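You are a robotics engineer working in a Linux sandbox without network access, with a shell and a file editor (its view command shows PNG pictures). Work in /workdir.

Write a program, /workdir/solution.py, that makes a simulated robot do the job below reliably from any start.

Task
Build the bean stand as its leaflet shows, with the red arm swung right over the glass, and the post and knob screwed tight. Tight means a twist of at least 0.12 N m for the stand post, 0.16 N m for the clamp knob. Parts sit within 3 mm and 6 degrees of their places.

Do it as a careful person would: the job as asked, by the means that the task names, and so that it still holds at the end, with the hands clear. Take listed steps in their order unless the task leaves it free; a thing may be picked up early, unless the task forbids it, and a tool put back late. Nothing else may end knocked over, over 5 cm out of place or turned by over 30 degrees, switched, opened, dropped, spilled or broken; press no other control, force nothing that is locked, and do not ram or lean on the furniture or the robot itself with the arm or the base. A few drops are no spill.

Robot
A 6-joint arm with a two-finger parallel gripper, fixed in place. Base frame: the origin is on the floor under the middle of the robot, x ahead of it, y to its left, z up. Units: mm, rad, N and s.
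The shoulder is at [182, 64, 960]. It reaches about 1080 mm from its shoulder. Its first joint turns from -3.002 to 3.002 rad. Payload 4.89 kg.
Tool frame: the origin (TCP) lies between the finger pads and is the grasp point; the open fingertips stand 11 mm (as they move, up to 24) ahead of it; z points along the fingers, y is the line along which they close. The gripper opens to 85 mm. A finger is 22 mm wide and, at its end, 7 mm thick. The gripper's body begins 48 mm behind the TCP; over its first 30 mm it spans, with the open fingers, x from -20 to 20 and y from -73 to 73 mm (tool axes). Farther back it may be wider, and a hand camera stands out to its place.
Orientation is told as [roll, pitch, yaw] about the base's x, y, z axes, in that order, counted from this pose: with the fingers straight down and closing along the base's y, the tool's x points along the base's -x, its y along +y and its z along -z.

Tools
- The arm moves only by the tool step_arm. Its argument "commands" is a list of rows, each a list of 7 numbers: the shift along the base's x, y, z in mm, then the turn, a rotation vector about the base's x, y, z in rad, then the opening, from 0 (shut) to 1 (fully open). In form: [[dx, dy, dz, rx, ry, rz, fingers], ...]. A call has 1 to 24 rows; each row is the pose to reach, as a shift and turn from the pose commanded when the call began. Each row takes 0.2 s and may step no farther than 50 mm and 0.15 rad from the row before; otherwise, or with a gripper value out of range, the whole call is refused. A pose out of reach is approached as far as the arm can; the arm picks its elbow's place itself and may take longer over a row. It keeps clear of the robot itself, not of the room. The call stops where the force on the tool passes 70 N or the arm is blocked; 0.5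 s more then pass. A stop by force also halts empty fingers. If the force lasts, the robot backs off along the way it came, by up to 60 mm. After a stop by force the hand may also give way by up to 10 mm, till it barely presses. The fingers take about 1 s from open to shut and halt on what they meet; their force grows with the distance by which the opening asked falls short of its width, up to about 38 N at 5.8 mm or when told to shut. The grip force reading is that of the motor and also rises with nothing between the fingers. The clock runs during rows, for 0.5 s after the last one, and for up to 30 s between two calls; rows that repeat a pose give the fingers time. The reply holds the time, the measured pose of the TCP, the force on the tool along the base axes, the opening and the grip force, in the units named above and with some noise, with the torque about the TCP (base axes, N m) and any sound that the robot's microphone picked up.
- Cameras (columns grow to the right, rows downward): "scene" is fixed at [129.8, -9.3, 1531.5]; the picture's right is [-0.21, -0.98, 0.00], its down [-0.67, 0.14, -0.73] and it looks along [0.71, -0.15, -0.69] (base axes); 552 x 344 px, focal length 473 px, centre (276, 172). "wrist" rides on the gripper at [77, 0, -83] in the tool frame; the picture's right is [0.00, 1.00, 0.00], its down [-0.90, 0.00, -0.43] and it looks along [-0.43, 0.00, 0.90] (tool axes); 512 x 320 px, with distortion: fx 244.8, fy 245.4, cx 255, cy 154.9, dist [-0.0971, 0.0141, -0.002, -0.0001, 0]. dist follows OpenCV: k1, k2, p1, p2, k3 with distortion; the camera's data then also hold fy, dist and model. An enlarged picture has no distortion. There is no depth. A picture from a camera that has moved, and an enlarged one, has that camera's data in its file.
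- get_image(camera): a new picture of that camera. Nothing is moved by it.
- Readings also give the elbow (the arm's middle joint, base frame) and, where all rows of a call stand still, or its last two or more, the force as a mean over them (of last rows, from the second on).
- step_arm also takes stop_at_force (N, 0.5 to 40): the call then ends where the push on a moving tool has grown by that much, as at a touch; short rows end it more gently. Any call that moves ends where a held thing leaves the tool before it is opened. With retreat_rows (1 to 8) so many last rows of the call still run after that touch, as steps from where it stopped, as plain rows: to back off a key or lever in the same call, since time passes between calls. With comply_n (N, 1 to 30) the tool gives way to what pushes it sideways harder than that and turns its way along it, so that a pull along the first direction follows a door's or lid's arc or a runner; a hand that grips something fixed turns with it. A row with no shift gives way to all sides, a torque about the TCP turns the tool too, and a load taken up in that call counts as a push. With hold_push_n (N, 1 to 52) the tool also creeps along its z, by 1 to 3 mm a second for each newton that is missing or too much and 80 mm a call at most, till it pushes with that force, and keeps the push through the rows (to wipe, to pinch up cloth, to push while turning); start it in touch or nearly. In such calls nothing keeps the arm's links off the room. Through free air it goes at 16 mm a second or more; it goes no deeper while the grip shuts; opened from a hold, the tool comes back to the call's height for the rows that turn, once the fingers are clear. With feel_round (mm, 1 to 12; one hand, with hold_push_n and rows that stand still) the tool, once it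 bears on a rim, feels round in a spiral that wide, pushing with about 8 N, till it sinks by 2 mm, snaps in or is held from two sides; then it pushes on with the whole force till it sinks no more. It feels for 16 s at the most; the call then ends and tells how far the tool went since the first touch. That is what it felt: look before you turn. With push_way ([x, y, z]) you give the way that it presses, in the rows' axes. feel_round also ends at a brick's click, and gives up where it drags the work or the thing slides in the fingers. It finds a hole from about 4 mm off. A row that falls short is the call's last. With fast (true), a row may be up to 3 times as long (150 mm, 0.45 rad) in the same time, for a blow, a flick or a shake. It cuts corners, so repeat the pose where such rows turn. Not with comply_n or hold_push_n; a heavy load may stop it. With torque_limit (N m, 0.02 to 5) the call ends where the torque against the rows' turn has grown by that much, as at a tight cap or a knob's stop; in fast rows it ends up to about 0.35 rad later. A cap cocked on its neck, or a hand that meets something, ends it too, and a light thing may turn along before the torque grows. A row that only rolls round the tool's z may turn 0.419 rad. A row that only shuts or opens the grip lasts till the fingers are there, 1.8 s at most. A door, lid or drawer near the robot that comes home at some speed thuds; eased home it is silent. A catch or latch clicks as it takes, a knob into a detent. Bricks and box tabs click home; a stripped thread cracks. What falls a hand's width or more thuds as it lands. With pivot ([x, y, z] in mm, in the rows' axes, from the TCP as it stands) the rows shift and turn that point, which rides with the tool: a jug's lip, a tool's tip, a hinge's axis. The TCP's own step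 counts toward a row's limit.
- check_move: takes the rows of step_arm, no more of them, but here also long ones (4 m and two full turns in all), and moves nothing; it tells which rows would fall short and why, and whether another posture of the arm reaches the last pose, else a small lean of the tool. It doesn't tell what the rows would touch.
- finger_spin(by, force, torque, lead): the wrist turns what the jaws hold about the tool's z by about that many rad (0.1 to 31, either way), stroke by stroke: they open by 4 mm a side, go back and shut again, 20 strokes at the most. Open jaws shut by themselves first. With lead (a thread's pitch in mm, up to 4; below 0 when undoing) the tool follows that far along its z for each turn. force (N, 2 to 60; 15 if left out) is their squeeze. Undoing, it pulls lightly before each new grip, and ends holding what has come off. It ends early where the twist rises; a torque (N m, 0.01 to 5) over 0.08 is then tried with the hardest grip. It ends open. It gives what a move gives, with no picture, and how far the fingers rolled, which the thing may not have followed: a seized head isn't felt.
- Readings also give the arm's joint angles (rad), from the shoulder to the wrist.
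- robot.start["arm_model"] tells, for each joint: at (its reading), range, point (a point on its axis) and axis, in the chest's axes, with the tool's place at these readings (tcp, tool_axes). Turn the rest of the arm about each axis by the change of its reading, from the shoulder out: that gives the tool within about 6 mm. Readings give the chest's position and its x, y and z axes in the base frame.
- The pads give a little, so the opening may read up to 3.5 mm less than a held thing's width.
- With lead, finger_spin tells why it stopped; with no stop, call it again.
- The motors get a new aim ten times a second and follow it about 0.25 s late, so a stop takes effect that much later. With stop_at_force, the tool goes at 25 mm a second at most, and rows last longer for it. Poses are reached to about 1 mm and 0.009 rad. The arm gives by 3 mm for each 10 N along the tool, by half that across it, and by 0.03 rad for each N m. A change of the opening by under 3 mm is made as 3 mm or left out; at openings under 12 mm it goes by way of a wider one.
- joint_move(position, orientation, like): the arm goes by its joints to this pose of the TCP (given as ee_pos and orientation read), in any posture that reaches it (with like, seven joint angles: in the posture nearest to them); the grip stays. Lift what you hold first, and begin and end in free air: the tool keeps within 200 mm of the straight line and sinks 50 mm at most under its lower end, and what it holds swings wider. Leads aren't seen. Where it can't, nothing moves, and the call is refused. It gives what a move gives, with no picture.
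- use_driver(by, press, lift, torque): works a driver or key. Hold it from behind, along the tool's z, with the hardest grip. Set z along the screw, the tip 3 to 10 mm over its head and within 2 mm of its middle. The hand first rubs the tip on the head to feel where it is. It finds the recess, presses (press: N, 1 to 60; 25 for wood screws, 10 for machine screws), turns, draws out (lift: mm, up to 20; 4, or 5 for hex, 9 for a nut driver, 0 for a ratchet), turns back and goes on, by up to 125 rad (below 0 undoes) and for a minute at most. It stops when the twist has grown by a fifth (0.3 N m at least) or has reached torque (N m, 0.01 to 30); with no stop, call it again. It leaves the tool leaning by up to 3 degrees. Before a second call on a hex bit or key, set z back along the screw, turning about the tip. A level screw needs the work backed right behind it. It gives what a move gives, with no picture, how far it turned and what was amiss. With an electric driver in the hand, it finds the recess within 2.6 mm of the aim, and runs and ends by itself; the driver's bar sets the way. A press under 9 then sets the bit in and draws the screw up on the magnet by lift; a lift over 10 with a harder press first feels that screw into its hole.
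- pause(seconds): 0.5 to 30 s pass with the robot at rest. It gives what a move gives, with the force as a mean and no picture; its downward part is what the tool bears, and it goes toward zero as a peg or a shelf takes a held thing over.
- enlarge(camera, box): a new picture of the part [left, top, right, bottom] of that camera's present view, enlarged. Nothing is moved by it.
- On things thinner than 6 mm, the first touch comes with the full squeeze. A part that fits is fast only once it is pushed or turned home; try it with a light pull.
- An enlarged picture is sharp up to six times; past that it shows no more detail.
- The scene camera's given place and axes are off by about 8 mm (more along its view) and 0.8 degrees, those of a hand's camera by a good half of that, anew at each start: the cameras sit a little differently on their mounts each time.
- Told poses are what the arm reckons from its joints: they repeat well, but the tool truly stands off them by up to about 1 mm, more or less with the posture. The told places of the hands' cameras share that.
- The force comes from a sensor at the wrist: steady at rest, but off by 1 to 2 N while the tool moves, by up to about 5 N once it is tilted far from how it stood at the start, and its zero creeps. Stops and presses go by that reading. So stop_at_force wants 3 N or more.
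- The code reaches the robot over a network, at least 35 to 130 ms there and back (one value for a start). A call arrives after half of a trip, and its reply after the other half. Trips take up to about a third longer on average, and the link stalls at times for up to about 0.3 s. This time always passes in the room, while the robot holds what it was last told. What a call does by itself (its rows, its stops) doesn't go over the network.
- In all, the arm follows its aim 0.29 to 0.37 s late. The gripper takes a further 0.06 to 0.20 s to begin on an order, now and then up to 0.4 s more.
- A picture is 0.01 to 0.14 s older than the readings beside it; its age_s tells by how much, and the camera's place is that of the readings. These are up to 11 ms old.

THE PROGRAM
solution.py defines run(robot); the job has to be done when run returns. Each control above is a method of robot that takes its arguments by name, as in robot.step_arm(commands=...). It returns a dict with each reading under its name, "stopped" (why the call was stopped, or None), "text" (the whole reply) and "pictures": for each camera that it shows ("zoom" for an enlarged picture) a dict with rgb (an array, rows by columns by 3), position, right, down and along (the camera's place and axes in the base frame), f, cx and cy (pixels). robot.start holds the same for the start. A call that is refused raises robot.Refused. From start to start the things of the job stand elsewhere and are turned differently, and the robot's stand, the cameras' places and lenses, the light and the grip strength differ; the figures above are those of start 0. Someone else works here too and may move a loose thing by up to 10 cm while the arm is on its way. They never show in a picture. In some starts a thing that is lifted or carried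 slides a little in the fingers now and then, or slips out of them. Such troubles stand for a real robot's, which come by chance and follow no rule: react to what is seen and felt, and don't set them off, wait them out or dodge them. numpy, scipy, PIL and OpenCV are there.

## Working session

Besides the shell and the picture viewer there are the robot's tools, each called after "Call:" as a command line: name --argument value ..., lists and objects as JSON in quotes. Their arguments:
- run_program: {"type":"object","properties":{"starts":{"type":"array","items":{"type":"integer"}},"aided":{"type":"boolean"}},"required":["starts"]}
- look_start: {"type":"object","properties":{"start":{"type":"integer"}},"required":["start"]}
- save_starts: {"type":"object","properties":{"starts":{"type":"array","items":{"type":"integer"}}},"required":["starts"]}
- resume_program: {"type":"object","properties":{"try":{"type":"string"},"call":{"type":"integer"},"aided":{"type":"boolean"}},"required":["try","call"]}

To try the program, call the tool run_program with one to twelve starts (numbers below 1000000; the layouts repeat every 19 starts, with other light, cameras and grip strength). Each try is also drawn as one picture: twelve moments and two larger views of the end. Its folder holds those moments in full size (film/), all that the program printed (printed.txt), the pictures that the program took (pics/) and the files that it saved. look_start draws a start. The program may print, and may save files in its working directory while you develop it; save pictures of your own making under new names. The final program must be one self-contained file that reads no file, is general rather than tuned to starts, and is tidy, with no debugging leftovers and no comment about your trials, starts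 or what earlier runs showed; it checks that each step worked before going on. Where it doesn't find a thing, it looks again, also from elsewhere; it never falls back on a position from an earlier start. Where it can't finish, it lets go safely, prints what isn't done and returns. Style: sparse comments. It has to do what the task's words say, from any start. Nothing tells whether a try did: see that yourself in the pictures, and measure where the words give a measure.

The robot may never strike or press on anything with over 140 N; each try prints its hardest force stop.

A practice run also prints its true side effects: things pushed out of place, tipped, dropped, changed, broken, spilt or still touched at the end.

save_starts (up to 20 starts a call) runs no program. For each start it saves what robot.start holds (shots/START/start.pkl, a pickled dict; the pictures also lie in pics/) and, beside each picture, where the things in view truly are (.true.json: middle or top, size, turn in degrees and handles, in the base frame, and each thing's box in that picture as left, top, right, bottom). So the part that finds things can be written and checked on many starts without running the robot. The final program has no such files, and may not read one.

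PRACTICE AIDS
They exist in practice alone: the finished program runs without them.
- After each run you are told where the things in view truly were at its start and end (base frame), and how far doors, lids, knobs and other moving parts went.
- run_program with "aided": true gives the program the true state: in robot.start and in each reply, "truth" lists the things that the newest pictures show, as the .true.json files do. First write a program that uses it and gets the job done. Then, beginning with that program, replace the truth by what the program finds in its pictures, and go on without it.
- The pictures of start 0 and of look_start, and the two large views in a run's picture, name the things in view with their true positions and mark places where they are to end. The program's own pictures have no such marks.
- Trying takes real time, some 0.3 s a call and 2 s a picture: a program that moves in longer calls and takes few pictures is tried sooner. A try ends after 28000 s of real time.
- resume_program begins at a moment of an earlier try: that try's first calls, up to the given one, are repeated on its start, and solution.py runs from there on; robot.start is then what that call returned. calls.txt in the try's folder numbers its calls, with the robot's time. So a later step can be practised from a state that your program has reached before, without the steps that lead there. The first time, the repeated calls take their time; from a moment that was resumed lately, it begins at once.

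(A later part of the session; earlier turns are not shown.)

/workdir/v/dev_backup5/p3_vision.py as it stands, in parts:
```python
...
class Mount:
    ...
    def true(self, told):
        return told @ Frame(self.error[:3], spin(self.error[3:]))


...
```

Call:
run_program --starts '[77,78,79,80]'

```text
start 77: the program ran to its end; ended at 941 s after 466 calls; force stops 0; side effects: none; picture: runs/051_start77/film.png
truly, at the start (base frame, mm): stand base middle [796.0, 103.0, 741.0], turned -57.0 degrees; glass cradle middle [967.0, -42.0, 742.0], turned 51.0 degrees; measuring glass middle [856.0, -104.0, 763.0], turned -6.0 degrees; spacer sleeve middle [685.0, 327.0, 745.0], turned -40.0 degrees; swing arm middle [744.0, -8.0, 741.0], turned -43.0 degrees; bean hopper middle [609.0, 39.0, 772.0], turned 7.0 degrees; stopper rod middle [614.0, 175.0, 806.0], turned -45.0 degrees; hopper cover middle [782.0, -162.0, 742.0], turned 143.0 degrees; stand post middle [573.0, 134.0, 800.0], turned -45.0 degrees; clamp knob middle [703.0, -85.0, 741.0], turned -122.0 degrees; green bulb adapter middle [479.0, 264.0, 777.0], turned -45.0 degrees; blue bulb adapter middle [422.0, 207.0, 777.0], turned -45.0 degrees; blue bulb middle [418.0, 325.0, 772.0], turned -45.0 degrees; red bulb middle [361.0, 268.0, 772.0], turned -45.0 degrees; yellow bulb adapter middle [357.0, 385.0, 777.0], turned -45.0 degrees; dome night light middle [301.0, 329.0, 773.0], turned -45.0 degrees
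truly, at the end (base frame, mm): stand base middle [795.0, 103.0, 741.0], turned -57.0 degrees; glass cradle middle [821.0, 65.0, 756.0], turned 56.0 degrees; measuring glass middle [821.0, 66.0, 781.0], turned 6.0 degrees; spacer sleeve middle [766.0, 149.0, 830.0], turned -79.0 degrees; swing arm middle [795.0, 104.0, 854.0], turned -57.0 degrees; bean hopper middle [820.0, 65.0, 868.0], turned 11.0 degrees; stopper rod middle [820.0, 65.0, 900.0], turned -54.0 degrees; hopper cover middle [821.0, 65.0, 917.0], turned 161.0 degrees; stand post middle [765.0, 149.0, 810.0], turned -66.0 degrees; clamp knob middle [766.0, 149.0, 878.0], turned -102.0 degrees; bean stand leaflet middle [952.0, 239.0, 863.0], turned -45.0 degrees; lens box middle [986.0, -173.0, 739.0], turned 43.0 degrees
truly, parts that move: brown mailer left inner wall turns from 90 (shut) to 0 (open) degrees: 0 at the start, 0 to 0 on the way, 0 at the end; brown mailer left wall top turns from 90 (shut) to 0 (open) degrees: 0 at the start, 0 to 0 on the way, 0 at the end; brown mailer left front ear turns from 90 (shut) to 0 (open) degrees: -0 at the start, -0 to -0 on the way, -0 at the end; brown mailer left outer wall turns from 90 (shut) to 0 (open) degrees: -0 at the start, -0 to -0 on the way, -0 at the end; brown mailer left back ear turns from 90 (shut) to 0 (open) degrees: 0 at the start, 0 to 0 on the way, 0 at the end
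The bean stand is built.

start 78: the program ran to its end; ended at 1186 s after 656 calls; force stops 0; side effects: none; picture: runs/051_start78/film.png
truly, at the start (base frame, mm): stand base middle [869.0, -2.0, 741.0], turned -50.0 degrees; glass cradle middle [999.0, -150.0, 742.0], turned -169.0 degrees; measuring glass middle [842.0, -130.0, 763.0], turned 124.0 degrees; spacer sleeve middle [724.0, 14.0, 745.0], turned -174.0 degrees; swing arm middle [683.0, -67.0, 741.0], turned -45.0 degrees; bean hopper middle [666.0, 215.0, 772.0], turned -55.0 degrees; stopper rod middle [649.0, 69.0, 806.0], turned -45.0 degrees; hopper cover middle [877.0, -272.0, 742.0], turned 2.0 degrees; stand post middle [608.0, 28.0, 800.0], turned -45.0 degrees; clamp knob middle [725.0, -210.0, 741.0], turned 147.0 degrees; yellow bulb adapter middle [392.0, 279.0, 777.0], turned -45.0 degrees; blue bulb middle [453.0, 218.0, 772.0], turned -45.0 degrees; lamp strip leaflet middle [621.0, 508.0, 863.0], turned -45.0 degrees; green bulb adapter middle [514.0, 158.0, 777.0], turned -45.0 degrees; dome night light middle [336.0, 223.0, 773.0], turned -45.0 degrees; red bulb middle [397.0, 162.0, 772.0], turned -45.0 degrees
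truly, at the end (base frame, mm): stand base middle [869.0, -2.0, 741.0], turned -50.0 degrees; glass cradle middle [899.0, -37.0, 756.0], turned -135.0 degrees; measuring glass middle [898.0, -37.0, 781.0], turned 131.0 degrees; spacer sleeve middle [834.0, 40.0, 830.0], turned 24.0 degrees; swing arm middle [868.0, 0.0, 854.0], turned -50.0 degrees; bean hopper middle [899.0, -37.0, 868.0], turned -45.0 degrees; stopper rod middle [899.0, -38.0, 900.0], turned -50.0 degrees; hopper cover middle [899.0, -38.0, 917.0], turned 18.0 degrees; stand post middle [834.0, 40.0, 810.0], turned -71.0 degrees; clamp knob middle [834.0, 40.0, 878.0], turned 167.0 degrees; bean stand leaflet middle [959.0, 162.0, 863.0], turned -45.0 degrees; lens box middle [1022.0, -279.0, 739.0], turned 43.0 degrees
truly, parts that move: brown mailer left inner wall turns from 90 (shut) to 0 (open) degrees: 0 at the start, 0 to 0 on the way, 0 at the end; brown mailer left wall top turns from 90 (shut) to 0 (open) degrees: 0 at the start, 0 to 0 on the way, 0 at the end; brown mailer left front ear turns from 90 (shut) to 0 (open) degrees: -0 at the start, -0 to -0 on the way, -0 at the end; brown mailer left outer wall turns from 90 (shut) to 0 (open) degrees: -0 at the start, -0 to -0 on the way, -0 at the end; brown mailer left back ear turns from 90 (shut) to 0 (open) degrees: 0 at the start, 0 to 0 on the way, 0 at the end; brown mailer left lid wing turns from 90 (shut) to 0 (open) degrees: 0 at the start, 0 to 0 on the way, 0 at the end
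Trouble: the cradle is not where it was expected.
The bean stand is built.

start 79: the program ran to its end; ended at 947 s after 458 calls; force stops 0; side effects: none; picture: runs/051_start79/film.png
truly, at the start (base frame, mm): stand base middle [770.0, 41.0, 741.0], turned -36.0 degrees; glass cradle middle [894.0, -58.0, 742.0], turned 134.0 degrees; measuring glass middle [904.0, -204.0, 763.0], turned -97.0 degrees; spacer sleeve middle [559.0, -82.0, 745.0], turned -108.0 degrees; swing arm middle [692.0, -104.0, 741.0], turned 57.0 degrees; bean hopper middle [642.0, -24.0, 772.0], turned 124.0 degrees; stopper rod middle [578.0, 69.0, 806.0], turned -45.0 degrees; hopper cover middle [769.0, -267.0, 742.0], turned 42.0 degrees; stand post middle [537.0, 28.0, 800.0], turned -45.0 degrees; clamp knob middle [619.0, -199.0, 741.0], turned -161.0 degrees; green bulb adapter middle [443.0, 158.0, 777.0], turned -45.0 degrees; blue bulb adapter middle [387.0, 101.0, 777.0], turned -45.0 degrees; blue bulb middle [383.0, 218.0, 772.0], turned -45.0 degrees; red bulb middle [326.0, 162.0, 772.0], turned -45.0 degrees; bean stand leaflet middle [926.0, 134.0, 863.0], turned -45.0 degrees; yellow bulb adapter middle [322.0, 279.0, 777.0], turned -45.0 degrees
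truly, at the end (base frame, mm): stand base middle [770.0, 41.0, 741.0], turned -36.0 degrees; glass cradle middle [807.0, 14.0, 756.0], turned 131.0 degrees; measuring glass middle [808.0, 14.0, 781.0], turned -85.0 degrees; spacer sleeve middle [726.0, 73.0, 830.0], turned -10.0 degrees; swing arm middle [769.0, 42.0, 854.0], turned -36.0 degrees; bean hopper middle [808.0, 14.0, 868.0], turned 130.0 degrees; stopper rod middle [809.0, 13.0, 900.0], turned -47.0 degrees; hopper cover middle [809.0, 12.0, 917.0], turned 70.0 degrees; stand post middle [726.0, 73.0, 810.0], turned -75.0 degrees; clamp knob middle [726.0, 73.0, 878.0], turned -137.0 degrees; bean stand leaflet middle [926.0, 134.0, 863.0], turned -45.0 degrees
truly, parts that move: brown mailer left inner wall turns from 90 (shut) to 0 (open) degrees: 0 at the start, 0 to 0 on the way, 0 at the end; brown mailer left wall top turns from 90 (shut) to 0 (open) degrees: 0 at the start, 0 to 0 on the way, 0 at the end; brown mailer left front ear turns from 90 (shut) to 0 (open) degrees: -0 at the start, -0 to -0 on the way, -0 at the end; brown mailer left outer wall turns from 90 (shut) to 0 (open) degrees: -0 at the start, -0 to -0 on the way, -0 at the end; brown mailer left lid wing turns from 90 (shut) to 0 (open) degrees: 0 at the start, 0 to 0 on the way, 0 at the end; brown mailer left back ear turns from 90 (shut) to 0 (open) degrees: 0 at the start, 0 to 0 on the way, 0 at the end
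The bean stand is built.

start 80: the program ran to its end; ended at 843 s after 415 calls; force stops 0; side effects: none; picture: runs/051_start80/film.png
truly, at the start (base frame, mm): stand base middle [791.0, 67.0, 741.0], turned -38.0 degrees; glass cradle middle [999.0, -140.0, 742.0], turned 173.0 degrees; measuring glass middle [951.0, -38.0, 763.0], turned -58.0 degrees; spacer sleeve middle [734.0, -44.0, 745.0], turned -5.0 degrees; swing arm middle [626.0, 12.0, 741.0], turned -59.0 degrees; bean hopper middle [506.0, 15.0, 772.0], turned 123.0 degrees; stopper rod middle [578.0, 140.0, 806.0], turned -45.0 degrees; hopper cover middle [783.0, -104.0, 742.0], turned 111.0 degrees; stand post middle [537.0, 99.0, 800.0], turned -45.0 degrees; clamp knob middle [687.0, -127.0, 741.0], turned -26.0 degrees; green bulb adapter middle [443.0, 228.0, 777.0], turned -45.0 degrees; blue bulb adapter middle [387.0, 172.0, 777.0], turned -45.0 degrees; bean stand leaflet middle [898.0, 228.0, 863.0], turned -45.0 degrees; blue bulb middle [383.0, 289.0, 772.0], turned -45.0 degrees; red bulb middle [326.0, 233.0, 772.0], turned -45.0 degrees; yellow bulb adapter middle [322.0, 350.0, 777.0], turned -45.0 degrees
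truly, at the end (base frame, mm): stand base middle [791.0, 67.0, 741.0], turned -38.0 degrees; glass cradle middle [826.0, 40.0, 756.0], turned 116.0 degrees; measuring glass middle [827.0, 40.0, 781.0], turned -62.0 degrees; spacer sleeve middle [748.0, 101.0, 830.0], turned 68.0 degrees; swing arm middle [789.0, 68.0, 854.0], turned -39.0 degrees; bean hopper middle [827.0, 38.0, 868.0], turned 135.0 degrees; stopper rod middle [827.0, 38.0, 900.0], turned -53.0 degrees; hopper cover middle [828.0, 38.0, 917.0], turned 129.0 degrees; stand post middle [747.0, 101.0, 810.0], turned -66.0 degrees; clamp knob middle [747.0, 101.0, 878.0], turned -6.0 degrees; bean stand leaflet middle [898.0, 228.0, 863.0], turned -45.0 degrees; lens box middle [951.0, -209.0, 739.0], turned 43.0 degrees
truly, parts that move: brown mailer left inner wall turns from 90 (shut) to 0 (open) degrees: 0 at the start, 0 to 0 on the way, 0 at the end; brown mailer left wall top turns from 90 (shut) to 0 (open) degrees: 0 at the start, 0 to 0 on the way, 0 at the end; brown mailer left outer wall turns from 90 (shut) to 0 (open) degrees: -0 at the start, -0 to -0 on the way, -0 at the end; brown mailer left front ear turns from 90 (shut) to 0 (open) degrees: -0 at the start, -0 to -0 on the way, -0 at the end; brown mailer left back ear turns from 90 (shut) to 0 (open) degrees: 0 at the start, 0 to 0 on the way, 0 at the end; brown mailer left lid wing turns from 90 (shut) to 0 (open) degrees: 0 at the start, 0 to 0 on the way, 0 at the end
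The bean stand is built.
```

```bash
cd /workdir; ls runs/051_start77; cat runs/051_start78/printed.txt; tail -3 runs/051_start78/calls.txt
```

```text
calls.txt
film
film.png
pics
printed.txt
solution.py
Trouble: the cradle is not where it was expected.
The bean stand is built.
654 1182.5 s enlarge
655 1184.0 s step_arm
656 1185.8 s step_arm
```

View /workdir/runs/051_start78/film.png

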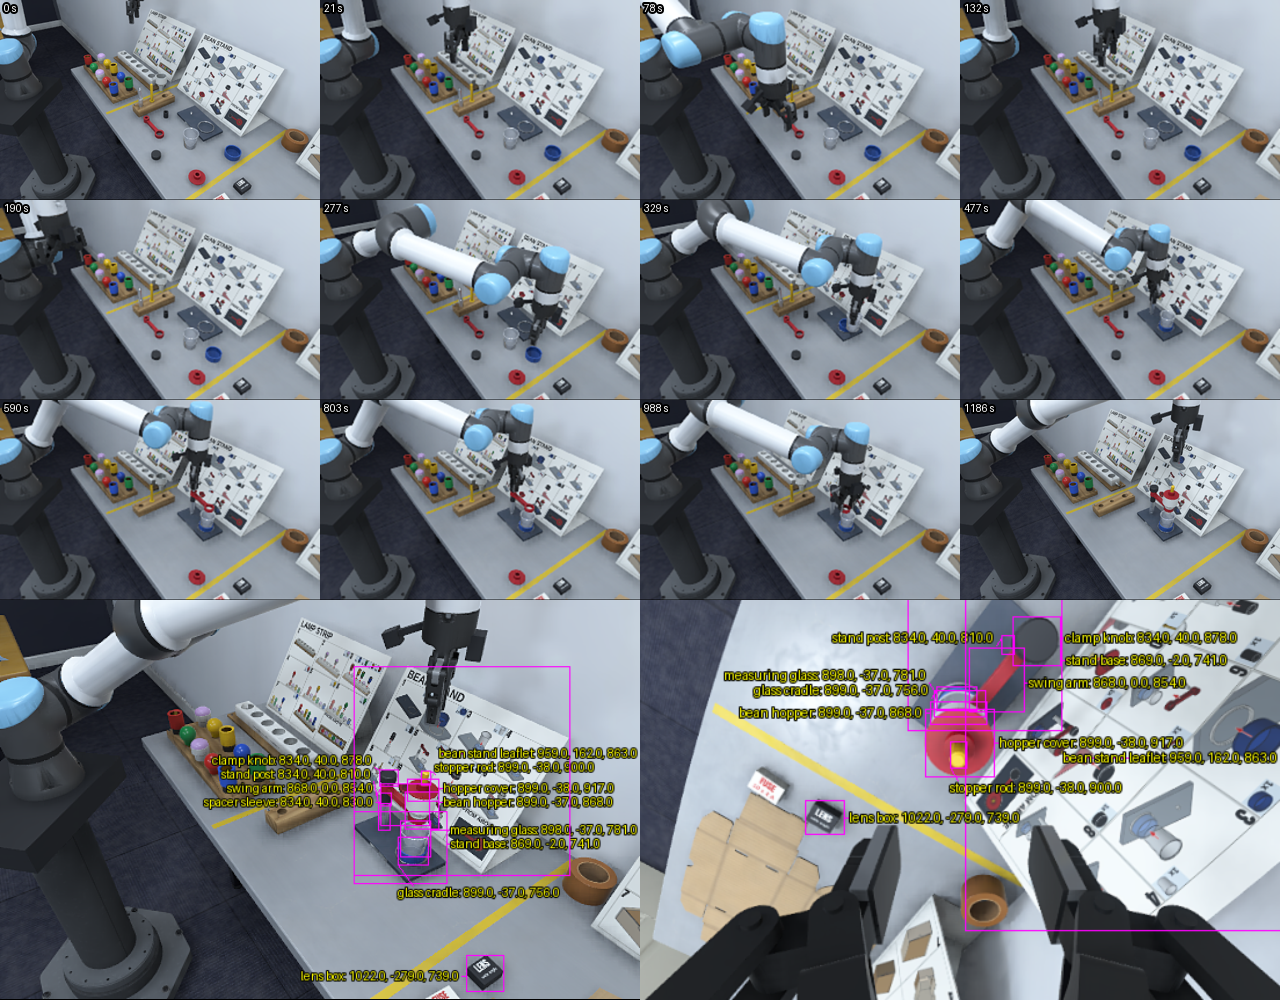

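```bash
cd /workdir && ls shots | head -30; ls shots/0 shots/0/pics; python3 -c "
import json,glob
f=glob.glob('shots/0/pics/*scene*.true.json')[0]
print(open(f).read()[:1200])"; tail -12 runs/051_start79/calls.txt; ls runs/051_start79/pics | tail -12; cat dev/nudge_main.py | head -60; cat dev/debug.py
```

```text
0
1
10
11
12
13
14
15
16
17
18
2
3
4
5
6
7
8
9
shots/0:
pics
start.pkl

shots/0/pics:
000_scene.json
000_scene.png
000_scene.true.json
000_wrist.json
000_wrist.png
000_wrist.true.json
{"time_s": 0.0, "things": [{"name": "stand base", "centre": [928.0, 89.0, 741.0], "size": [190.0, 100.0, 23.0], "yaw": -51.0, "tilt": 0, "foot_top_z": [730.0, 753.0], "box": [110, 163, 203, 232]}, {"name": "glass cradle", "centre": [988.0, -206.0, 742.0], "size": [58.0, 58.0, 24.0], "yaw": -1.0, "tilt": 0, "foot_top_z": [730.0, 754.0], "box": [266, 147, 290, 170]}, {"name": "measuring glass", "centre": [1019.0, -63.0, 763.0], "size": [58.0, 58.0, 66.0], "yaw": -11.0, "tilt": 0, "foot_top_z": [730.0, 796.0], "box": [205, 134, 229, 168]}, {"name": "spacer sleeve", "centre": [940.0, -95.0, 745.0], "size": [22.0, 21.0, 30.0], "yaw": 146.0, "tilt": 0, "foot_top_z": [730.0, 760.0], "box": [231, 170, 241, 185]}, {"name": "swing arm", "centre": [806.0, 40.0, 741.0], "size": [132.0, 38.0, 22.0], "yaw": -70.0, "tilt": 0, "foot_top_z": [730.0, 752.0], "box": [153, 215, 213, 250]}, {"name": "bean hopper", "centre": [641.0, 1.0, 772.0], "size": [56.0, 56.0, 85.0], "yaw": -46.0, "tilt": 0, "foot_top_z": [730.0, 815.0], "box": [192, 259, 225, 303]}, {"name": "stopper rod", "centre": [720.0, 140.0, 806.0], "size": [23.0, 23.0, 105.0], "yaw": -45.0, "tilt": 0, "foot_top_z": [754.0, 859.0], "box": [
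447 931.9 s step_arm
448 932.0 s enlarge
449 933.3 s step_arm
450 936.8 s step_arm
451 938.5 s step_arm
452 940.5 s step_arm
453 940.6 s enlarge
454 942.3 s step_arm
455 942.4 s enlarge
456 942.6 s enlarge
457 944.5 s step_arm
458 946.5 s step_arm
483_zoom.json
483_zoom.png
484_zoom.json
484_zoom.png
486_zoom.json
486_zoom.png
491_zoom.json
491_zoom.png
493_zoom.json
493_zoom.png
494_zoom.json
494_zoom.png
def run(robot):
    robot = Spy(robot)
    try:
        d = pickle.load(open('/workdir/runs/041_start67/survey2.pkl', 'rb'))
        robot.start['pictures']['wrist'] = robot.get_image(camera='wrist')['pictures']['wrist']
        job = Job(robot)
        job.mount.error, job.bench, job.white, job.fixtures = d['error'], d['bench'], d['white'], d['fixtures']
        job.frames = {n: Frame(*f) for n, f in d['frames'].items()}
        job.free_spots = np.array([[700., 0, job.bench]])
        job.frames['base'] = upright([870.36, -21.6, 730.49], np.radians(-45.5))
        for n in list(SEATS)[:-1]:
            job.frames[n] = job.home(n); job.done.append(n)
        lean = spin([np.radians(1.3), np.radians(1.6), 0])
        job.frames['hopper'] = Frame(np.array([937.6, -93.6, 826.0]), lean)
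        job.frames['rod'] = Frame(np.array([937.84, -93.71, 848.89]), lean)
        job.frames['arm'] = upright([871.39, -21.85, 844.35], np.radians(-47))
        _TRUTH['x'] = dict(name='x', centre=[0, 0, 0])
        job.hand.adopt()
        for name, grasp, leeway in (("rod", GRASPS["rod"], 1.2), ("cover", COVER_WITH_THE_HOPPER, 2.0)):
            if name == 'cover':
                job.fit('cover')
            for k in (0, 0.045, -0.04):
                log("=====", name, k)
                if k:
                    job.straddle(name, *job.choose_grasp(name, grasp, 14), grasp.width + 14)
                    job.swing(k)
                job.keep_over_glass(name, grasp, leeway)
        job.withdraw()
    except Exception as e:
        log(traceback.format_exc()); print('FAILED', repr(e))

import pickle, time, traceback
np.set_printoptions(precision=2, suppress=True, linewidth=200)
_N = [0]
def log(*a):
    with open('log.txt', 'a') as f:
        print(*[round(float(x), 2) if isinstance(x, (float, np.floating)) else x for x in a], file=f)
def note(kind, name, pic, shape, frame, share, others, *more):
    _N[0] += 1
    log(f"  [{_N[0]}]", kind, name, frame.at, share, *more)
    im = cv2.resize((255 * (pic.rgb / 255) ** 0.8).astype('u1'), None, fx=1.5, fy=1.5, interpolation=cv2.INTER_CUBIC)
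    for u in outline(pic, shape, frame, others)[1]:
        cv2.circle(im, tuple(np.round(((u + .5) * 1.5 - .5) * 16).astype(int)), 16, (0, 255, 0), -1, cv2.LINE_AA, 4)
    cv2.putText(im, f"{_N[0]} {kind} {name} {share:.2f}", (5, 25), 0, 0.9, (255, 0, 255), 2)
    cv2.imwrite(f"n{_N[0]:03d}_{kind}_{name}.jpg", im[..., ::-1])
NAMES={'stand base':'base','glass cradle':'cradle','measuring glass':'glass','spacer sleeve':'sleeve','swing arm':'arm','bean hopper':'hopper','stopper rod':'rod','hopper cover':'cover','stand post':'post','clamp knob':'knob'}
def true_frames(T):
    out={}
    for t in T:
        k=NAMES.get(t['name'])
        if not k: continue
        yaw=np.radians(t['yaw']); p=np.array([*t['centre'][:2],t['foot_top_z'][0]])
        if k=='base': p=p-55*heading(yaw)
        if k=='arm': p=p-53*heading(yaw)
        out[k]=upright(p,yaw)
    return out
def true_yaws(robot):
    if not _TRUTH: return ''
    d = {NAMES.get(t['name']): t for t in robot.get_image(camera='wrist').get('truth', [])}
    return {n: d[n]['yaw'] for n in ('base', 'post', 'arm', 'knob') if n in d}
def true_middle(name):
    return [(t['centre'], t.get('size'), t['foot_top_z']) for t in _TRUTH.values() if NAMES.get(t['name']) == name]
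def keep_close(job, name, frames, pictures):
    pickle.dump(dict(name=name, frames=[(f.at, f.axes) for f in frames], pictures=[(p.data, p.blocks) for p in pictures], error=job.mount.error, white=job.white, bench=job.bench,
                     known={n: (f.at, f.axes) for n, f in job.frames.items()}, truth=true_middle(name)), open(f'close{_N[0]:03d}.pkl', 'wb'))
_fix = Scene.note_fixtures
_S = [0]
def _kept(job, rows):
    _fix(job, rows); _S[0] += 1
    pickle.dump(dict(rows=[[p.data for p in r] for r in rows], T=list(_TRUTH.values()), pivot=job.linkage.pivot, error=job.mount.error, bench=job.bench, white=job.white, done=job.done,
                     frames={n: (f.at, f.axes) for n, f in job.frames.items()}, fixtures=job.fixtures), open('survey2.pkl' if _S[0] < 3 else f'again{_S[0]}.pkl', 'wb'))
Scene.note_fixtures = _kept
_TRUTH = {}
def off_truth(name, frame):
    T = true_frames(_TRUTH.values())
    if name not in T: return frame.at
    return np.r_[frame.at - T[name].at, np.degrees(wrap(frame.yaw - T[name].yaw)) * (name in ('base', 'arm'))]
_init = Picture.__init__
def _keep(self, data, *a):
    _init(self, data, *a); self.data = data
Picture.__init__ = _keep
STD = 't,ee_pos,orientation,contact_force,moment,grip_width,gripper_force,joint angles,elbow,chest position,chest axes,mean force'.split(',')
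class Spy:
    def __init__(self, robot): self.r = robot; self.n = 0
    def __getattr__(self, k):
        v = getattr(self.r, k)
        if k in ('start', 'Refused'): return v
        def call(**kw):
            out = v(**kw); self.n += 1
            for t in out.get('truth') or []:
                old = _TRUTH.get(t['name'])
                if old and np.linalg.norm(np.subtract(old['centre'], t['centre'])) > 20 and k == 'get_image': log("TRUTH MOVED", t['name'], old['centre'], t['centre'], self.n)
                _TRUTH[t['name']] = t
            if out.get('stopped') and 'as much as was asked' not in out['stopped'] and 'it sank' not in out['stopped']:
                log("STOP", self.n, k, out.get('t'), out.get('ee_pos'), out['stopped'][:170])
            with open('texts.txt', 'a') as f:
                print(self.n, k, out.get('t'), out.get('ee_pos'), out.get('contact_force'), out.get('grip_width'), {a: b for a, b in kw.items() if a != 'commands'}, [l for l in out['text'].splitlines() if l.split(':')[0] not in STD and not l.startswith(('joints allow', 'stops so')) and k not in ('enlarge', 'get_image')], file=f)
            snd = [l for l in out['text'].splitlines() if 'sound' in l or 'heard' in l]
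            if snd: log("SOUND", self.n, k, out.get('t'), snd)
            return out
        return call
def true_offsets(robot):
    if not _TRUTH: return ''
    T = robot.get_image(camera='scene').get('truth', [])
    d = {NAMES.get(t['name']): t for t in T}
    if 'base' not in d: return ''
    b = true_frames(T)['base']
    return {n: b.inner(np.array([*d[n]['centre'][:2], 0.]))[:2].round(1).tolist() for n in ('cradle', 'post', 'arm', 'hopper', 'rod', 'cover') if n in d}, [d[n]['yaw'] for n in ('base', 'post', 'arm', 'knob') if n in d]
```

View /workdir/runs/051_start79/film.png

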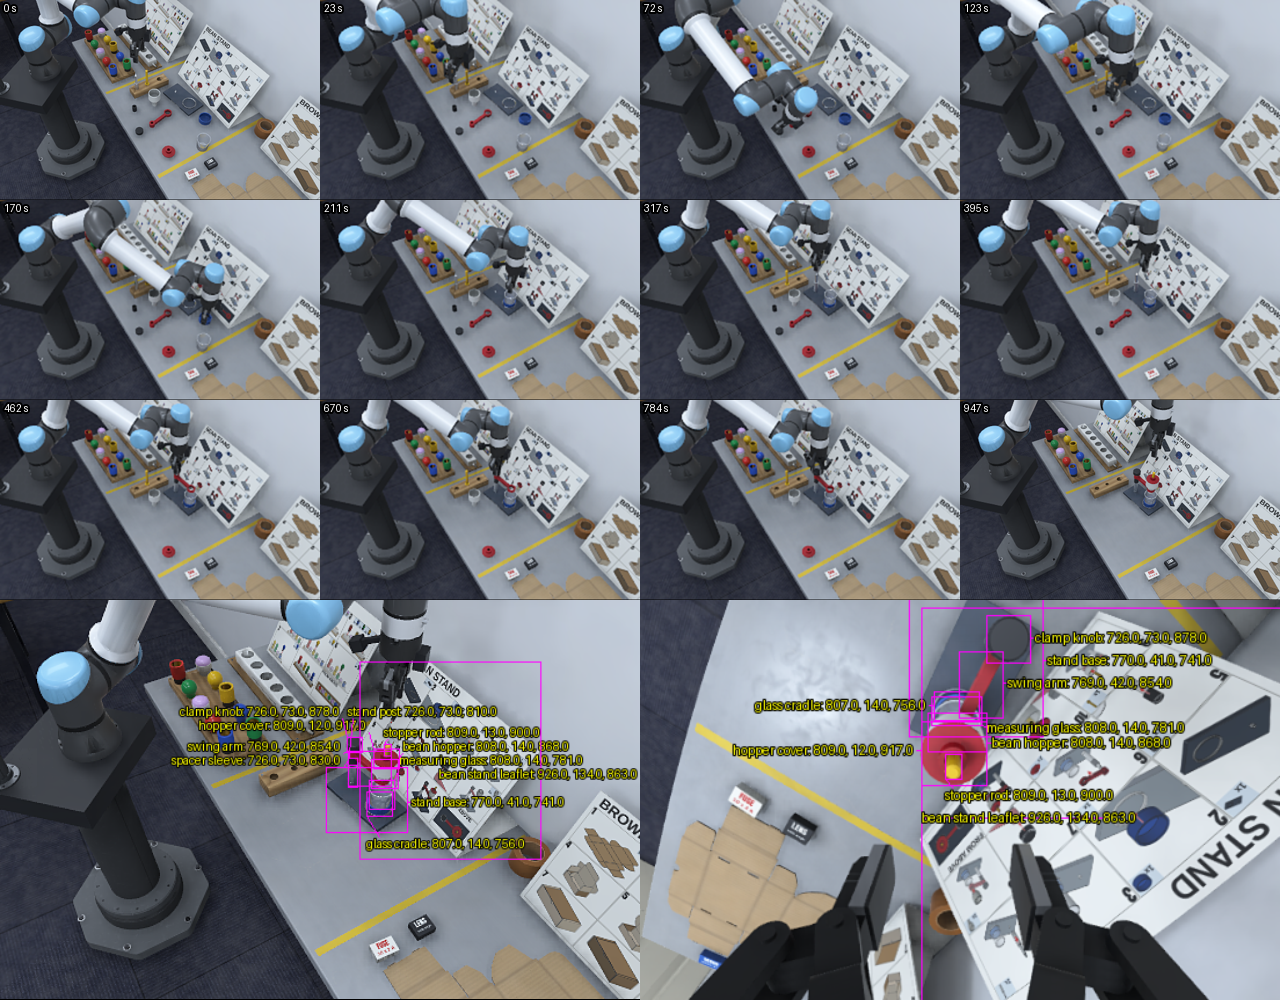

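```bash
cd /workdir && grep -n "log(\|note(" dev/p7_job.py | cut -c1-220; sed -n '/inserted arm/,$p' runs/045_start70/log.txt | cut -c1-220 | head -90
```

```text
252:        note("hold", self.held, picture, shape, frame, share, (), hold.at - self.hold.at, np.degrees(Rotation.from_matrix(hold.axes @ self.hold.axes.T).as_rotvec()))
280:        log("gripped", name, self.hand.measured.inner(self.frames[name].at) - hold.at, self.hand.opening, self.hand.reading["gripper_force"], self.hand.pose[3:])
337:        log("dragging", name, hand.pose - pose, shift, hand.reading["contact_force"])
364:        log("set down", name, frame.at - planned.at, np.degrees(np.arccos(min(frame.axes[2, 2], 1))), goal[3:])
404:        log("over seat", name, (hand.measured @ self.hold).at - self.mouth(name), goal[3:])
421:            log("inserted", name, attempt, short, hand.reading["contact_force"])
434:        log("placed", name, (frame := self.frames[name]).at - home.at, np.degrees(frame.axes[:2, 2]), np.degrees(wrap(frame.yaw - home.yaw)), self.frames["base"].inner(frame.at), true_yaws(self.robot))
452:            log(reading["text"].splitlines()[-2:], self.hand.pose)
477:                    log("  twist", np.array(felt[-14:]), len(felt), hand.reading["contact_force"])
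480:            log("  twist on", np.array(felt[-14:]), hand.reading["contact_force"])
494:        log("tightened", name, true_yaws(self.robot))
498:        log("placed", name, self.frames[name].at - self.home(name).at)
511:        log("swung", np.degrees(angle), hand.reading["contact_force"], hand.opening)
529:            log("arm off by", np.degrees(off), true_yaws(self.robot))
553:            log("hopper aside", aside, self.frames["base"].inner(self.frames["hopper"].outer(UP * 42)), true_offsets(self.robot))
599:                log("RETRY", repr(trouble), self.hand.reading["t"], self.hand.pose, "" if isinstance(trouble, Trouble) else traceback.format_exc())
inserted arm 0 [ 0.03  0.04 -1.8 ] [1.3, -0.8, 2.4]
  [34] measure arm [934.33 167.36 846.34] 0.47 [0.5  0.72] [ 1.02 -0.92 -0.65]
placed arm [ 1.02 -0.92 -0.65] [0.5  0.72] -0.9 [  1.29   0.16 115.88] 
  [35] measure knob [588.62 118.64 730.55] 0.85 [0. 0.] [0.62 1.24 0.02]
  neighbour knob 0.59
  [36] measure knob [588.28 118.75 730.76] 0.79 [0. 0.] [-0.34  0.11  0.2 ]
gripped knob [ 0.39 -0.62  0.  ] 35.1 24.4 [-0.81  0.  ]
  [37] measure post [933.2  167.   746.47] 0.63 [0. 0.] [-0.11 -1.28  0.68]
  [38] hold knob [935.38 118.53 887.95] 0.76 [0.25 0.04 5.51] [-0.07  0.37  0.  ]
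  [39] hold knob [933.46 166.87 883.42] 0.75 [ 0.16  0.04 -0.23] [-0.07  0.04  0.  ]
over seat knob [ 0.52 -0.33  4.4 ] [ 0.04 -0.01]
inserted knob 0 [1.02 0.77 6.1 ] [0.8, -0.1, 0.4]
['fingers rolled: 15.184', 'strokes: 6'] [935.5  167.6  905.8   -2.58  -0.  ]
['fingers rolled: 15.603', 'strokes: 6'] [934.9  167.7  903.6   -2.48  -0.01]
['fingers rolled: 5.114', 'strokes: 3'] [933.8  167.9  902.7   -1.31   0.01]
  twist on [0.03 0.03 0.04 0.05 0.06 0.06 0.06 0.05 0.05 0.05 0.05 0.03 0.05 0.06] [5.5, 0.1, -0.2]
  twist [0.06 0.05 0.05 0.05 0.05 0.03 0.05 0.06 0.04 0.03 0.02 0.04 0.1  0.14] 22 [4.1, -1.1, 0.1]
  [40] measure knob [933.28 167.45 870.01] 0.58 [0. 0.] [0.08 0.45 0.74]
placed knob [0.08 0.45 0.74] [0. 0.] 0.0 [  0.46  -0.5  139.55] 
  [41] measure base [933.53 167.82 730.42] 0.58 [0. 0.] [ 0.23 -0.32 -0.04]
  [42] measure arm [934.   168.29 845.34] 0.99 [ 1.37 -1.45] [-0.56  1.25  0.04]
arm off by 4.14 
  [43] measure arm [934.24 168.44 845.  ] 0.96 [ 1.22 -1.49] [ 0.24  0.15 -0.34]
swung 4.21 [-1.0, -1.4, -1.4] 37.9
  [44] measure base [933.69 167.98 730.37] 0.59 [0. 0.] [ 0.16  0.17 -0.05]
  [45] measure arm [934.44 168.22 844.2 ] 0.99 [ 1.12 -1.05] [ 0.04 -0.39  0.24]
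arm off by 0.16 
  [46] measure knob [933.81 167.72 868.21] 0.61 [0. 0.] [ 0.04  0.46 -1.71]
  twist [0.   0.19 0.22 0.21 0.27] 5 [0.9, -0.7, -0.5]
tightened knob 
  [47] measure base [933.26 167.26 730.33] 0.52 [0. 0.] [-0.42 -0.72 -0.04]
  [48] measure knob [934.03 167.2  868.48] 0.55 [0. 0.] [ 0.86  1.08 -0.66]
placed knob [ 0.86  1.08 -0.66]
  [49] measure base [933.74 167.95 730.29] 0.59 [0. 0.] [ 0.48  0.69 -0.04]
  [50] measure arm [934.28 167.95 844.31] 0.97 [ 0.93 -1.09] [-0.21 -0.24  0.2 ]
arm off by 5.35 
  [51] measure arm [934.43 168.32 844.37] 0.98 [ 0.93 -1.04] [0.14 0.37 0.06]
swung 5.42 [-0.8, -2.7, -0.7] 37.9
  [52] measure base [933.73 167.93 730.26] 0.61 [0. 0.] [-0.01 -0.02 -0.03]
  [53] measure arm [934.29 168.13 844.59] 0.99 [ 1.05 -1.03] [-0.12 -0.16  0.25]
arm off by 0.15 
  [54] measure knob [933.76 167.61 867.6 ] 0.63 [0. 0.] [-0.77 -0.27 -0.81]
  twist [0.   0.29] 2 [2.0, -0.9, 2.4]
tightened knob 
  [55] measure base [933.9  167.34 730.21] 0.6 [0. 0.] [ 0.17 -0.59 -0.05]
  [56] measure knob [934.05 167.52 868.07] 0.66 [0. 0.] [ 0.25  1.31 -0.95]
placed knob [ 0.25  1.31 -0.95]
  [57] measure base [933.74 167.97 730.17] 0.59 [0. 0.] [-0.16  0.63 -0.04]
  [58] measure arm [934.2  168.19 844.7 ] 0.99 [ 1.1  -1.06] [-0.11  0.02  0.2 ]
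arm off by 0.31 
  [59] measure hopper [817.12 309.88 730.6 ] 0.67 [0. 0.] [-0.88  0.48  0.07]
  neighbour hopper 0.77
  neighbour cover 0.64
  [60] measure hopper [817.04 310.26 730.7 ] 0.42 [0. 0.] [-0.09  0.38  0.1 ]
gripped hopper [-0.28  0.33  0.35] 56.0 24.6 [ 0.22 -0.3 ]
  [61] measure arm [934.38 168.56 844.5 ] 0.89 [ 1.24 -0.73] [ 0.18  0.37 -0.2 ]
  [62] hold hopper [1007.25  148.46  870.36] 0.51 [ 0.1  -0.16  1.12] [ 0.06  0.32 -0.02]
  [63] hold hopper [1005.84   98.1   860.26] 0.52 [-0.06 -0.03  0.04] [ 0.08  0.   -0.02]
over seat hopper [0.02 0.24 3.68] [-0.04 -0.31]
inserted hopper 0 [-0.48  0.08 -0.95] [1.1, -1.7, 2.6]
  [64] measure hopper [1004.55   99.44  825.88] 0.72 [ 1.66 -1.48] [-0.53  1.02 -0.19]
placed hopper [-0.53  1.02 -0.19] [ 1.66 -1.48] 0.01 [98.54 -0.   95.71] 
  [65] measure rod [754.03 175.58 754.33] 0.69 [0. 0.] [ 0.03  0.58 -0.2 ]
  neighbour cover 0.67
  neighbour rod 0.54
  [66] measure rod [753.83 175.94 754.36] 0.71 [0. 0.] [-0.21  0.36  0.03]
gripped rod [-0.15  0.9   0.09] 12.0 24.9 [ 0.06 -0.42]
  [67] measure hopper [1004.95   99.76  825.81] 0.74 [ 1.4  -1.45] [ 0.41  0.32 -0.07]
  [68] hold rod [978.91  45.53 922.79] 0.78 [0.12 0.33 0.3 ] [-0.02  0.13  0.01]
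  [69] hold rod [1005.47   99.31  923.38] 0.78 [-0.06 -0.07 -0.2 ] [-0.04 -0.24  0.02]
over seat rod [-0.36  0.7  63.27] [-0.04 -0.42]
inserted rod 0 [ 0.64  0.38 -0.91] [0.1, -2.4, 2.3]
  [70] measure rod [1006.24   99.35  847.68] 0.66 [ 1.38 -1.34] [ 0.75  0.15 -0.12]
placed rod [ 0.75  0.15 -0.12] [ 1.38 -1.34] -0.0 [ 99.81   1.11 117.51] 
  [71] measure base [934.15 167.99 730.15] 0.5 [0. 0.] [ 0.42  0.02 -0.02]
  [72] measure hopper [1005.37  100.14  825.49] 0.78 [ 1.8  -1.79] [ 0.21  0.58 -0.3 ]
hopper aside 1.05 [100.21   1.05 137.3 ] 
  [73] measure cover [811.69 109.5  730.38] 0.93 [0. 0.] [ 0.49 -0.3  -0.16]
  neighbour cover 0.7
  [74] measure cover [811.78 109.77 730.56] 0.87 [0. 0.] [0.09 0.26 0.18]
gripped cover [-0.33  0.05  0.3 ] 23.7 25.2 [ 1.92 -0.42]
  [75] measure hopper [1004.62   99.92  825.89] 0.86 [ 1.71 -1.61] [-0.75 -0.22  0.41]
  [76] measure rod [1005.12   99.55  848.99] 0.68 [ 1.4  -1.48] [-1.33  0.39  1.34]
  [77] hold cover [1037.5    96.42  968.86] 0.82 [0.71 0.07 0.1 ] [-0.05  0.44  0.02]
  [78] hold cover [1007.52   96.75  958.16] 0.82 [-0.03  0.03  0.11] [-0.06  0.06  0.03]
over seat cover [-0.43 -0.22  3.65] [-0.04 -0.43]
inserted cover 0 [ 0.08 -0.12 -0.63] [0.8, -2.9, 1.7]
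  [79] measure cover [1006.34   98.15  904.7 ] 0.88 [ 1.32 -1.47] [-0.63  0.45  0.07]
placed cover [-0.63  0.45  0.07] [ 1.32 -1.47] 0.01 [100.44   0.32 174.55] 
  [80] measure base [934.13 167.92 730.14] 0.53 [0. 0.] [-0.02 -0.07 -0.01]
```

View /workdir/start0/pics/000_scene.png

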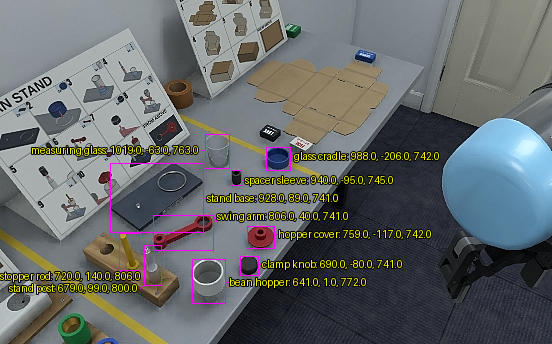

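Call:
run_program --starts '[81,82,83,84]'

```text
start 81: the program ran to its end; ended at 1067 s after 595 calls; force stops 0; side effects: none; picture: runs/052_start81/film.png
truly, at the start (base frame, mm): stand base middle [843.0, 71.0, 741.0], turned -45.0 degrees; glass cradle middle [853.0, -135.0, 742.0], turned 78.0 degrees; measuring glass middle [923.0, -64.0, 763.0], turned 12.0 degrees; spacer sleeve middle [690.0, 62.0, 745.0], turned -139.0 degrees; swing arm middle [761.0, -46.0, 741.0], turned 158.0 degrees; bean hopper middle [613.0, 197.0, 772.0], turned 104.0 degrees; stopper rod middle [649.0, 140.0, 806.0], turned -45.0 degrees; hopper cover middle [697.0, -142.0, 742.0], turned -74.0 degrees; stand post middle [608.0, 99.0, 800.0], turned -45.0 degrees; clamp knob middle [631.0, -2.0, 741.0], turned 69.0 degrees; yellow bulb adapter middle [392.0, 350.0, 777.0], turned -45.0 degrees; blue bulb middle [453.0, 289.0, 772.0], turned -45.0 degrees; dome night light middle [336.0, 293.0, 773.0], turned -45.0 degrees; green bulb adapter middle [514.0, 228.0, 777.0], turned -45.0 degrees; red bulb middle [397.0, 233.0, 772.0], turned -45.0 degrees; blue bulb adapter middle [458.0, 172.0, 777.0], turned -45.0 degrees
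truly, at the end (base frame, mm): stand base middle [843.0, 71.0, 741.0], turned -46.0 degrees; glass cradle middle [875.0, 39.0, 756.0], turned 157.0 degrees; measuring glass middle [876.0, 39.0, 781.0], turned 19.0 degrees; spacer sleeve middle [804.0, 111.0, 830.0], turned 110.0 degrees; swing arm middle [842.0, 72.0, 854.0], turned -45.0 degrees; bean hopper middle [874.0, 39.0, 868.0], turned 119.0 degrees; stopper rod middle [875.0, 39.0, 900.0], turned -52.0 degrees; hopper cover middle [875.0, 39.0, 917.0], turned -59.0 degrees; stand post middle [804.0, 110.0, 810.0], turned -62.0 degrees; clamp knob middle [804.0, 110.0, 878.0], turned 103.0 degrees; bean stand leaflet middle [938.0, 228.0, 863.0], turned -43.0 degrees; lens box middle [1022.0, -209.0, 739.0], turned 43.0 degrees
truly, parts that move: brown mailer left inner wall turns from 90 (shut) to 0 (open) degrees: 0 at the start, 0 to 0 on the way, 0 at the end; brown mailer left wall top turns from 90 (shut) to 0 (open) degrees: 0 at the start, 0 to 0 on the way, 0 at the end; brown mailer left front ear turns from 90 (shut) to 0 (open) degrees: -0 at the start, -0 to -0 on the way, -0 at the end; brown mailer left outer wall turns from 90 (shut) to 0 (open) degrees: -0 at the start, -0 to -0 on the way, -0 at the end; brown mailer left back ear turns from 90 (shut) to 0 (open) degrees: 0 at the start, 0 to 0 on the way, 0 at the end
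Trouble: the cover is not where it was expected.
The bean stand is built.

start 82: the program ran to its end; ended at 971 s after 490 calls; force stops 0; side effects: none; picture: runs/052_start82/film.png
truly, at the start (base frame, mm): stand base middle [842.0, 159.0, 741.0], turned 130.0 degrees; glass cradle middle [936.0, -121.0, 742.0], turned -36.0 degrees; measuring glass middle [925.0, 10.0, 763.0], turned -95.0 degrees; spacer sleeve middle [510.0, 173.0, 745.0], turned 163.0 degrees; swing arm middle [728.0, 90.0, 741.0], turned -38.0 degrees; bean hopper middle [700.0, 262.0, 778.0], turned -45.0 degrees; stopper rod middle [649.0, 211.0, 806.0], turned -45.0 degrees; hopper cover middle [791.0, -56.0, 742.0], turned -44.0 degrees; stand post middle [608.0, 170.0, 800.0], turned -45.0 degrees; clamp knob middle [638.0, 27.0, 741.0], turned -6.0 degrees; blue bulb adapter middle [458.0, 243.0, 777.0], turned -45.0 degrees; green bulb adapter middle [514.0, 299.0, 777.0], turned -45.0 degrees; red bulb middle [397.0, 303.0, 772.0], turned -45.0 degrees; blue bulb middle [453.0, 360.0, 772.0], turned -45.0 degrees
truly, at the end (base frame, mm): stand base middle [842.0, 159.0, 741.0], turned 130.0 degrees; glass cradle middle [813.0, 193.0, 756.0], turned -89.0 degrees; measuring glass middle [813.0, 193.0, 781.0], turned -83.0 degrees; spacer sleeve middle [877.0, 116.0, 830.0], turned 178.0 degrees; swing arm middle [843.0, 157.0, 854.0], turned 130.0 degrees; bean hopper middle [813.0, 193.0, 868.0], turned -51.0 degrees; stopper rod middle [812.0, 193.0, 900.0], turned -47.0 degrees; hopper cover middle [813.0, 193.0, 917.0], turned -26.0 degrees; stand post middle [877.0, 116.0, 810.0], turned -65.0 degrees; clamp knob middle [877.0, 116.0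, 878.0], turned 14.0 degrees; bean stand leaflet middle [1008.0, 241.0, 863.0], turned -46.0 degrees; green bulb adapter middle [514.0, 299.0, 777.0], turned -45.0 degrees
truly, parts that move: brown mailer left inner wall turns from 90 (shut) to 0 (open) degrees: 0 at the start, 0 to 0 on the way, 0 at the end; brown mailer left wall top turns from 90 (shut) to 0 (open) degrees: 0 at the start, 0 to 0 on the way, 0 at the end; brown mailer left outer wall turns from 90 (shut) to 0 (open) degrees: -0 at the start, -0 to -0 on the way, -0 at the end; brown mailer left front ear turns from 90 (shut) to 0 (open) degrees: -0 at the start, -0 to -0 on the way, -0 at the end; brown mailer left back ear turns from 90 (shut) to 0 (open) degrees: 0 at the start, 0 to 0 on the way, 0 at the end
The bean stand is built.

start 83: the program ran to its end; ended at 1053 s after 558 calls; force stops 0; side effects: none; picture: runs/052_start83/film.png
truly, at the start (base frame, mm): stand base middle [861.0, 149.0, 741.0], turned -46.0 degrees; glass cradle middle [878.0, -156.0, 742.0], turned 116.0 degrees; measuring glass middle [943.0, -73.0, 763.0], turned 11.0 degrees; spacer sleeve middle [828.0, -97.0, 745.0], turned 45.0 degrees; swing arm middle [767.0, 36.0, 741.0], turned 112.0 degrees; bean hopper middle [575.0, 110.0, 772.0], turned -13.0 degrees; stopper rod middle [684.0, 175.0, 806.0], turned -45.0 degrees; hopper cover middle [1033.0, -10.0, 742.0], turned 100.0 degrees; stand post middle [643.0, 134.0, 800.0], turned -45.0 degrees; clamp knob middle [677.0, -23.0, 741.0], turned 82.0 degrees; blue bulb adapter middle [493.0, 207.0, 777.0], turned -45.0 degrees; green bulb adapter middle [549.0, 264.0, 777.0], turned -45.0 degrees; red bulb middle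 [432.0, 268.0, 772.0], turned -45.0 degrees; blue bulb middle [489.0, 325.0, 772.0], turned -45.0 degrees; dome night light middle [371.0, 329.0, 773.0], turned -45.0 degrees; yellow bulb adapter middle [428.0, 385.0, 777.0], turned -45.0 degrees
truly, at the end (base frame, mm): stand base middle [861.0, 149.0, 741.0], turned -46.0 degrees; glass cradle middle [893.0, 116.0, 756.0], turned -153.0 degrees; measuring glass middle [893.0, 115.0, 781.0], turned 23.0 degrees; spacer sleeve middle [823.0, 189.0, 830.0], turned 64.0 degrees; swing arm middle [860.0, 150.0, 854.0], turned -47.0 degrees; bean hopper middle [892.0, 116.0, 868.0], turned -12.0 degrees; stopper rod middle [892.0, 115.0, 900.0], turned -50.0 degrees; hopper cover middle [893.0, 113.0, 917.0], turned 107.0 degrees; stand post middle [823.0, 189.0, 810.0], turned -63.0 degrees; clamp knob middle [823.0, 189.0, 878.0], turned 98.0 degrees; bean stand leaflet middle [1044.0, 217.0, 863.0], turned -47.0 degrees
truly, parts that move: brown mailer left inner wall turns from 90 (shut) to 0 (open) degrees: 0 at the start, 0 to 0 on the way, 0 at the end; brown mailer left wall top turns from 90 (shut) to 0 (open) degrees: 0 at the start, 0 to 0 on the way, 0 at the end; brown mailer left outer wall turns from 90 (shut) to 0 (open) degrees: -0 at the start, -0 to -0 on the way, -0 at the end; brown mailer left back ear turns from 90 (shut) to 0 (open) degrees: 0 at the start, 0 to 0 on the way, 0 at the end; brown mailer left lid wing turns from 90 (shut) to 0 (open) degrees: 0 at the start, 0 to 0 on the way, 0 at the end; brown mailer left front ear turns from 90 (shut) to 0 (open) degrees: -0 at the start, -0 to -0 on the way, -0 at the end
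The bean stand is built.

start 84: the program ran to its end; ended at 960 s after 481 calls; force stops 0; side effects: none; picture: runs/052_start84/film.png
truly, at the start (base frame, mm): stand base middle [752.0, 150.0, 741.0], turned -53.0 degrees; glass cradle middle [970.0, -49.0, 742.0], turned -31.0 degrees; measuring glass middle [871.0, -65.0, 763.0], turned 133.0 degrees; spacer sleeve middle [566.0, 107.0, 745.0], turned -89.0 degrees; swing arm middle [712.0, 7.0, 741.0], turned -73.0 degrees; bean hopper middle [535.0, 262.0, 772.0], turned 5.0 degrees; stopper rod middle [578.0, 211.0, 806.0], turned -45.0 degrees; hopper cover middle [674.0, -107.0, 742.0], turned -171.0 degrees; stand post middle [537.0, 170.0, 800.0], turned -45.0 degrees; clamp knob middle [608.0, -28.0, 741.0], turned -172.0 degrees; yellow bulb adapter middle [322.0, 421.0, 777.0], turned -45.0 degrees; blue bulb middle [383.0, 360.0, 772.0], turned -45.0 degrees; green bulb adapter middle [443.0, 299.0, 777.0], turned -45.0 degrees; dome night light middle [265.0, 364.0, 773.0], turned -45.0 degrees; red bulb middle [326.0, 303.0, 772.0], turned -45.0 degrees; blue bulb adapter middle [387.0, 243.0, 777.0], turned -45.0 degrees
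truly, at the end (base frame, mm): stand base middle [752.0, 150.0, 741.0], turned -53.0 degrees; glass cradle middle [779.0, 114.0, 756.0], turned -66.0 degrees; measuring glass middle [780.0, 114.0, 781.0], turned 145.0 degrees; spacer sleeve middle [719.0, 194.0, 830.0], turned -32.0 degrees; swing arm middle [750.0, 152.0, 854.0], turned -54.0 degrees; bean hopper middle [778.0, 114.0, 868.0], turned 18.0 degrees; stopper rod middle [779.0, 113.0, 900.0], turned -55.0 degrees; hopper cover middle [779.0, 113.0, 917.0], turned -155.0 degrees; stand post middle [719.0, 194.0, 810.0], turned -59.0 degrees; clamp knob middle [719.0, 194.0, 878.0], turned -145.0 degrees; bean stand leaflet middle [862.0, 319.0, 863.0], turned -49.0 degrees
truly, parts that move: brown mailer left inner wall turns from 90 (shut) to 0 (open) degrees: 0 at the start, 0 to 0 on the way, 0 at the end; brown mailer left wall top turns from 90 (shut) to 0 (open) degrees: 0 at the start, 0 to 0 on the way, 0 at the end; brown mailer left front ear turns from 90 (shut) to 0 (open) degrees: -0 at the start, -0 to -0 on the way, -0 at the end; brown mailer left outer wall turns from 90 (shut) to 0 (open) degrees: -0 at the start, -0 to -0 on the way, -0 at the end; brown mailer left back ear turns from 90 (shut) to 0 (open) degrees: 0 at the start, 0 to 0 on the way, 0 at the end; brown mailer left lid wing turns from 90 (shut) to 0 (open) degrees: 0 at the start, 0 to 0 on the way, 0 at the end
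Trouble: the cover is not where it was expected.
The bean stand is built.
```

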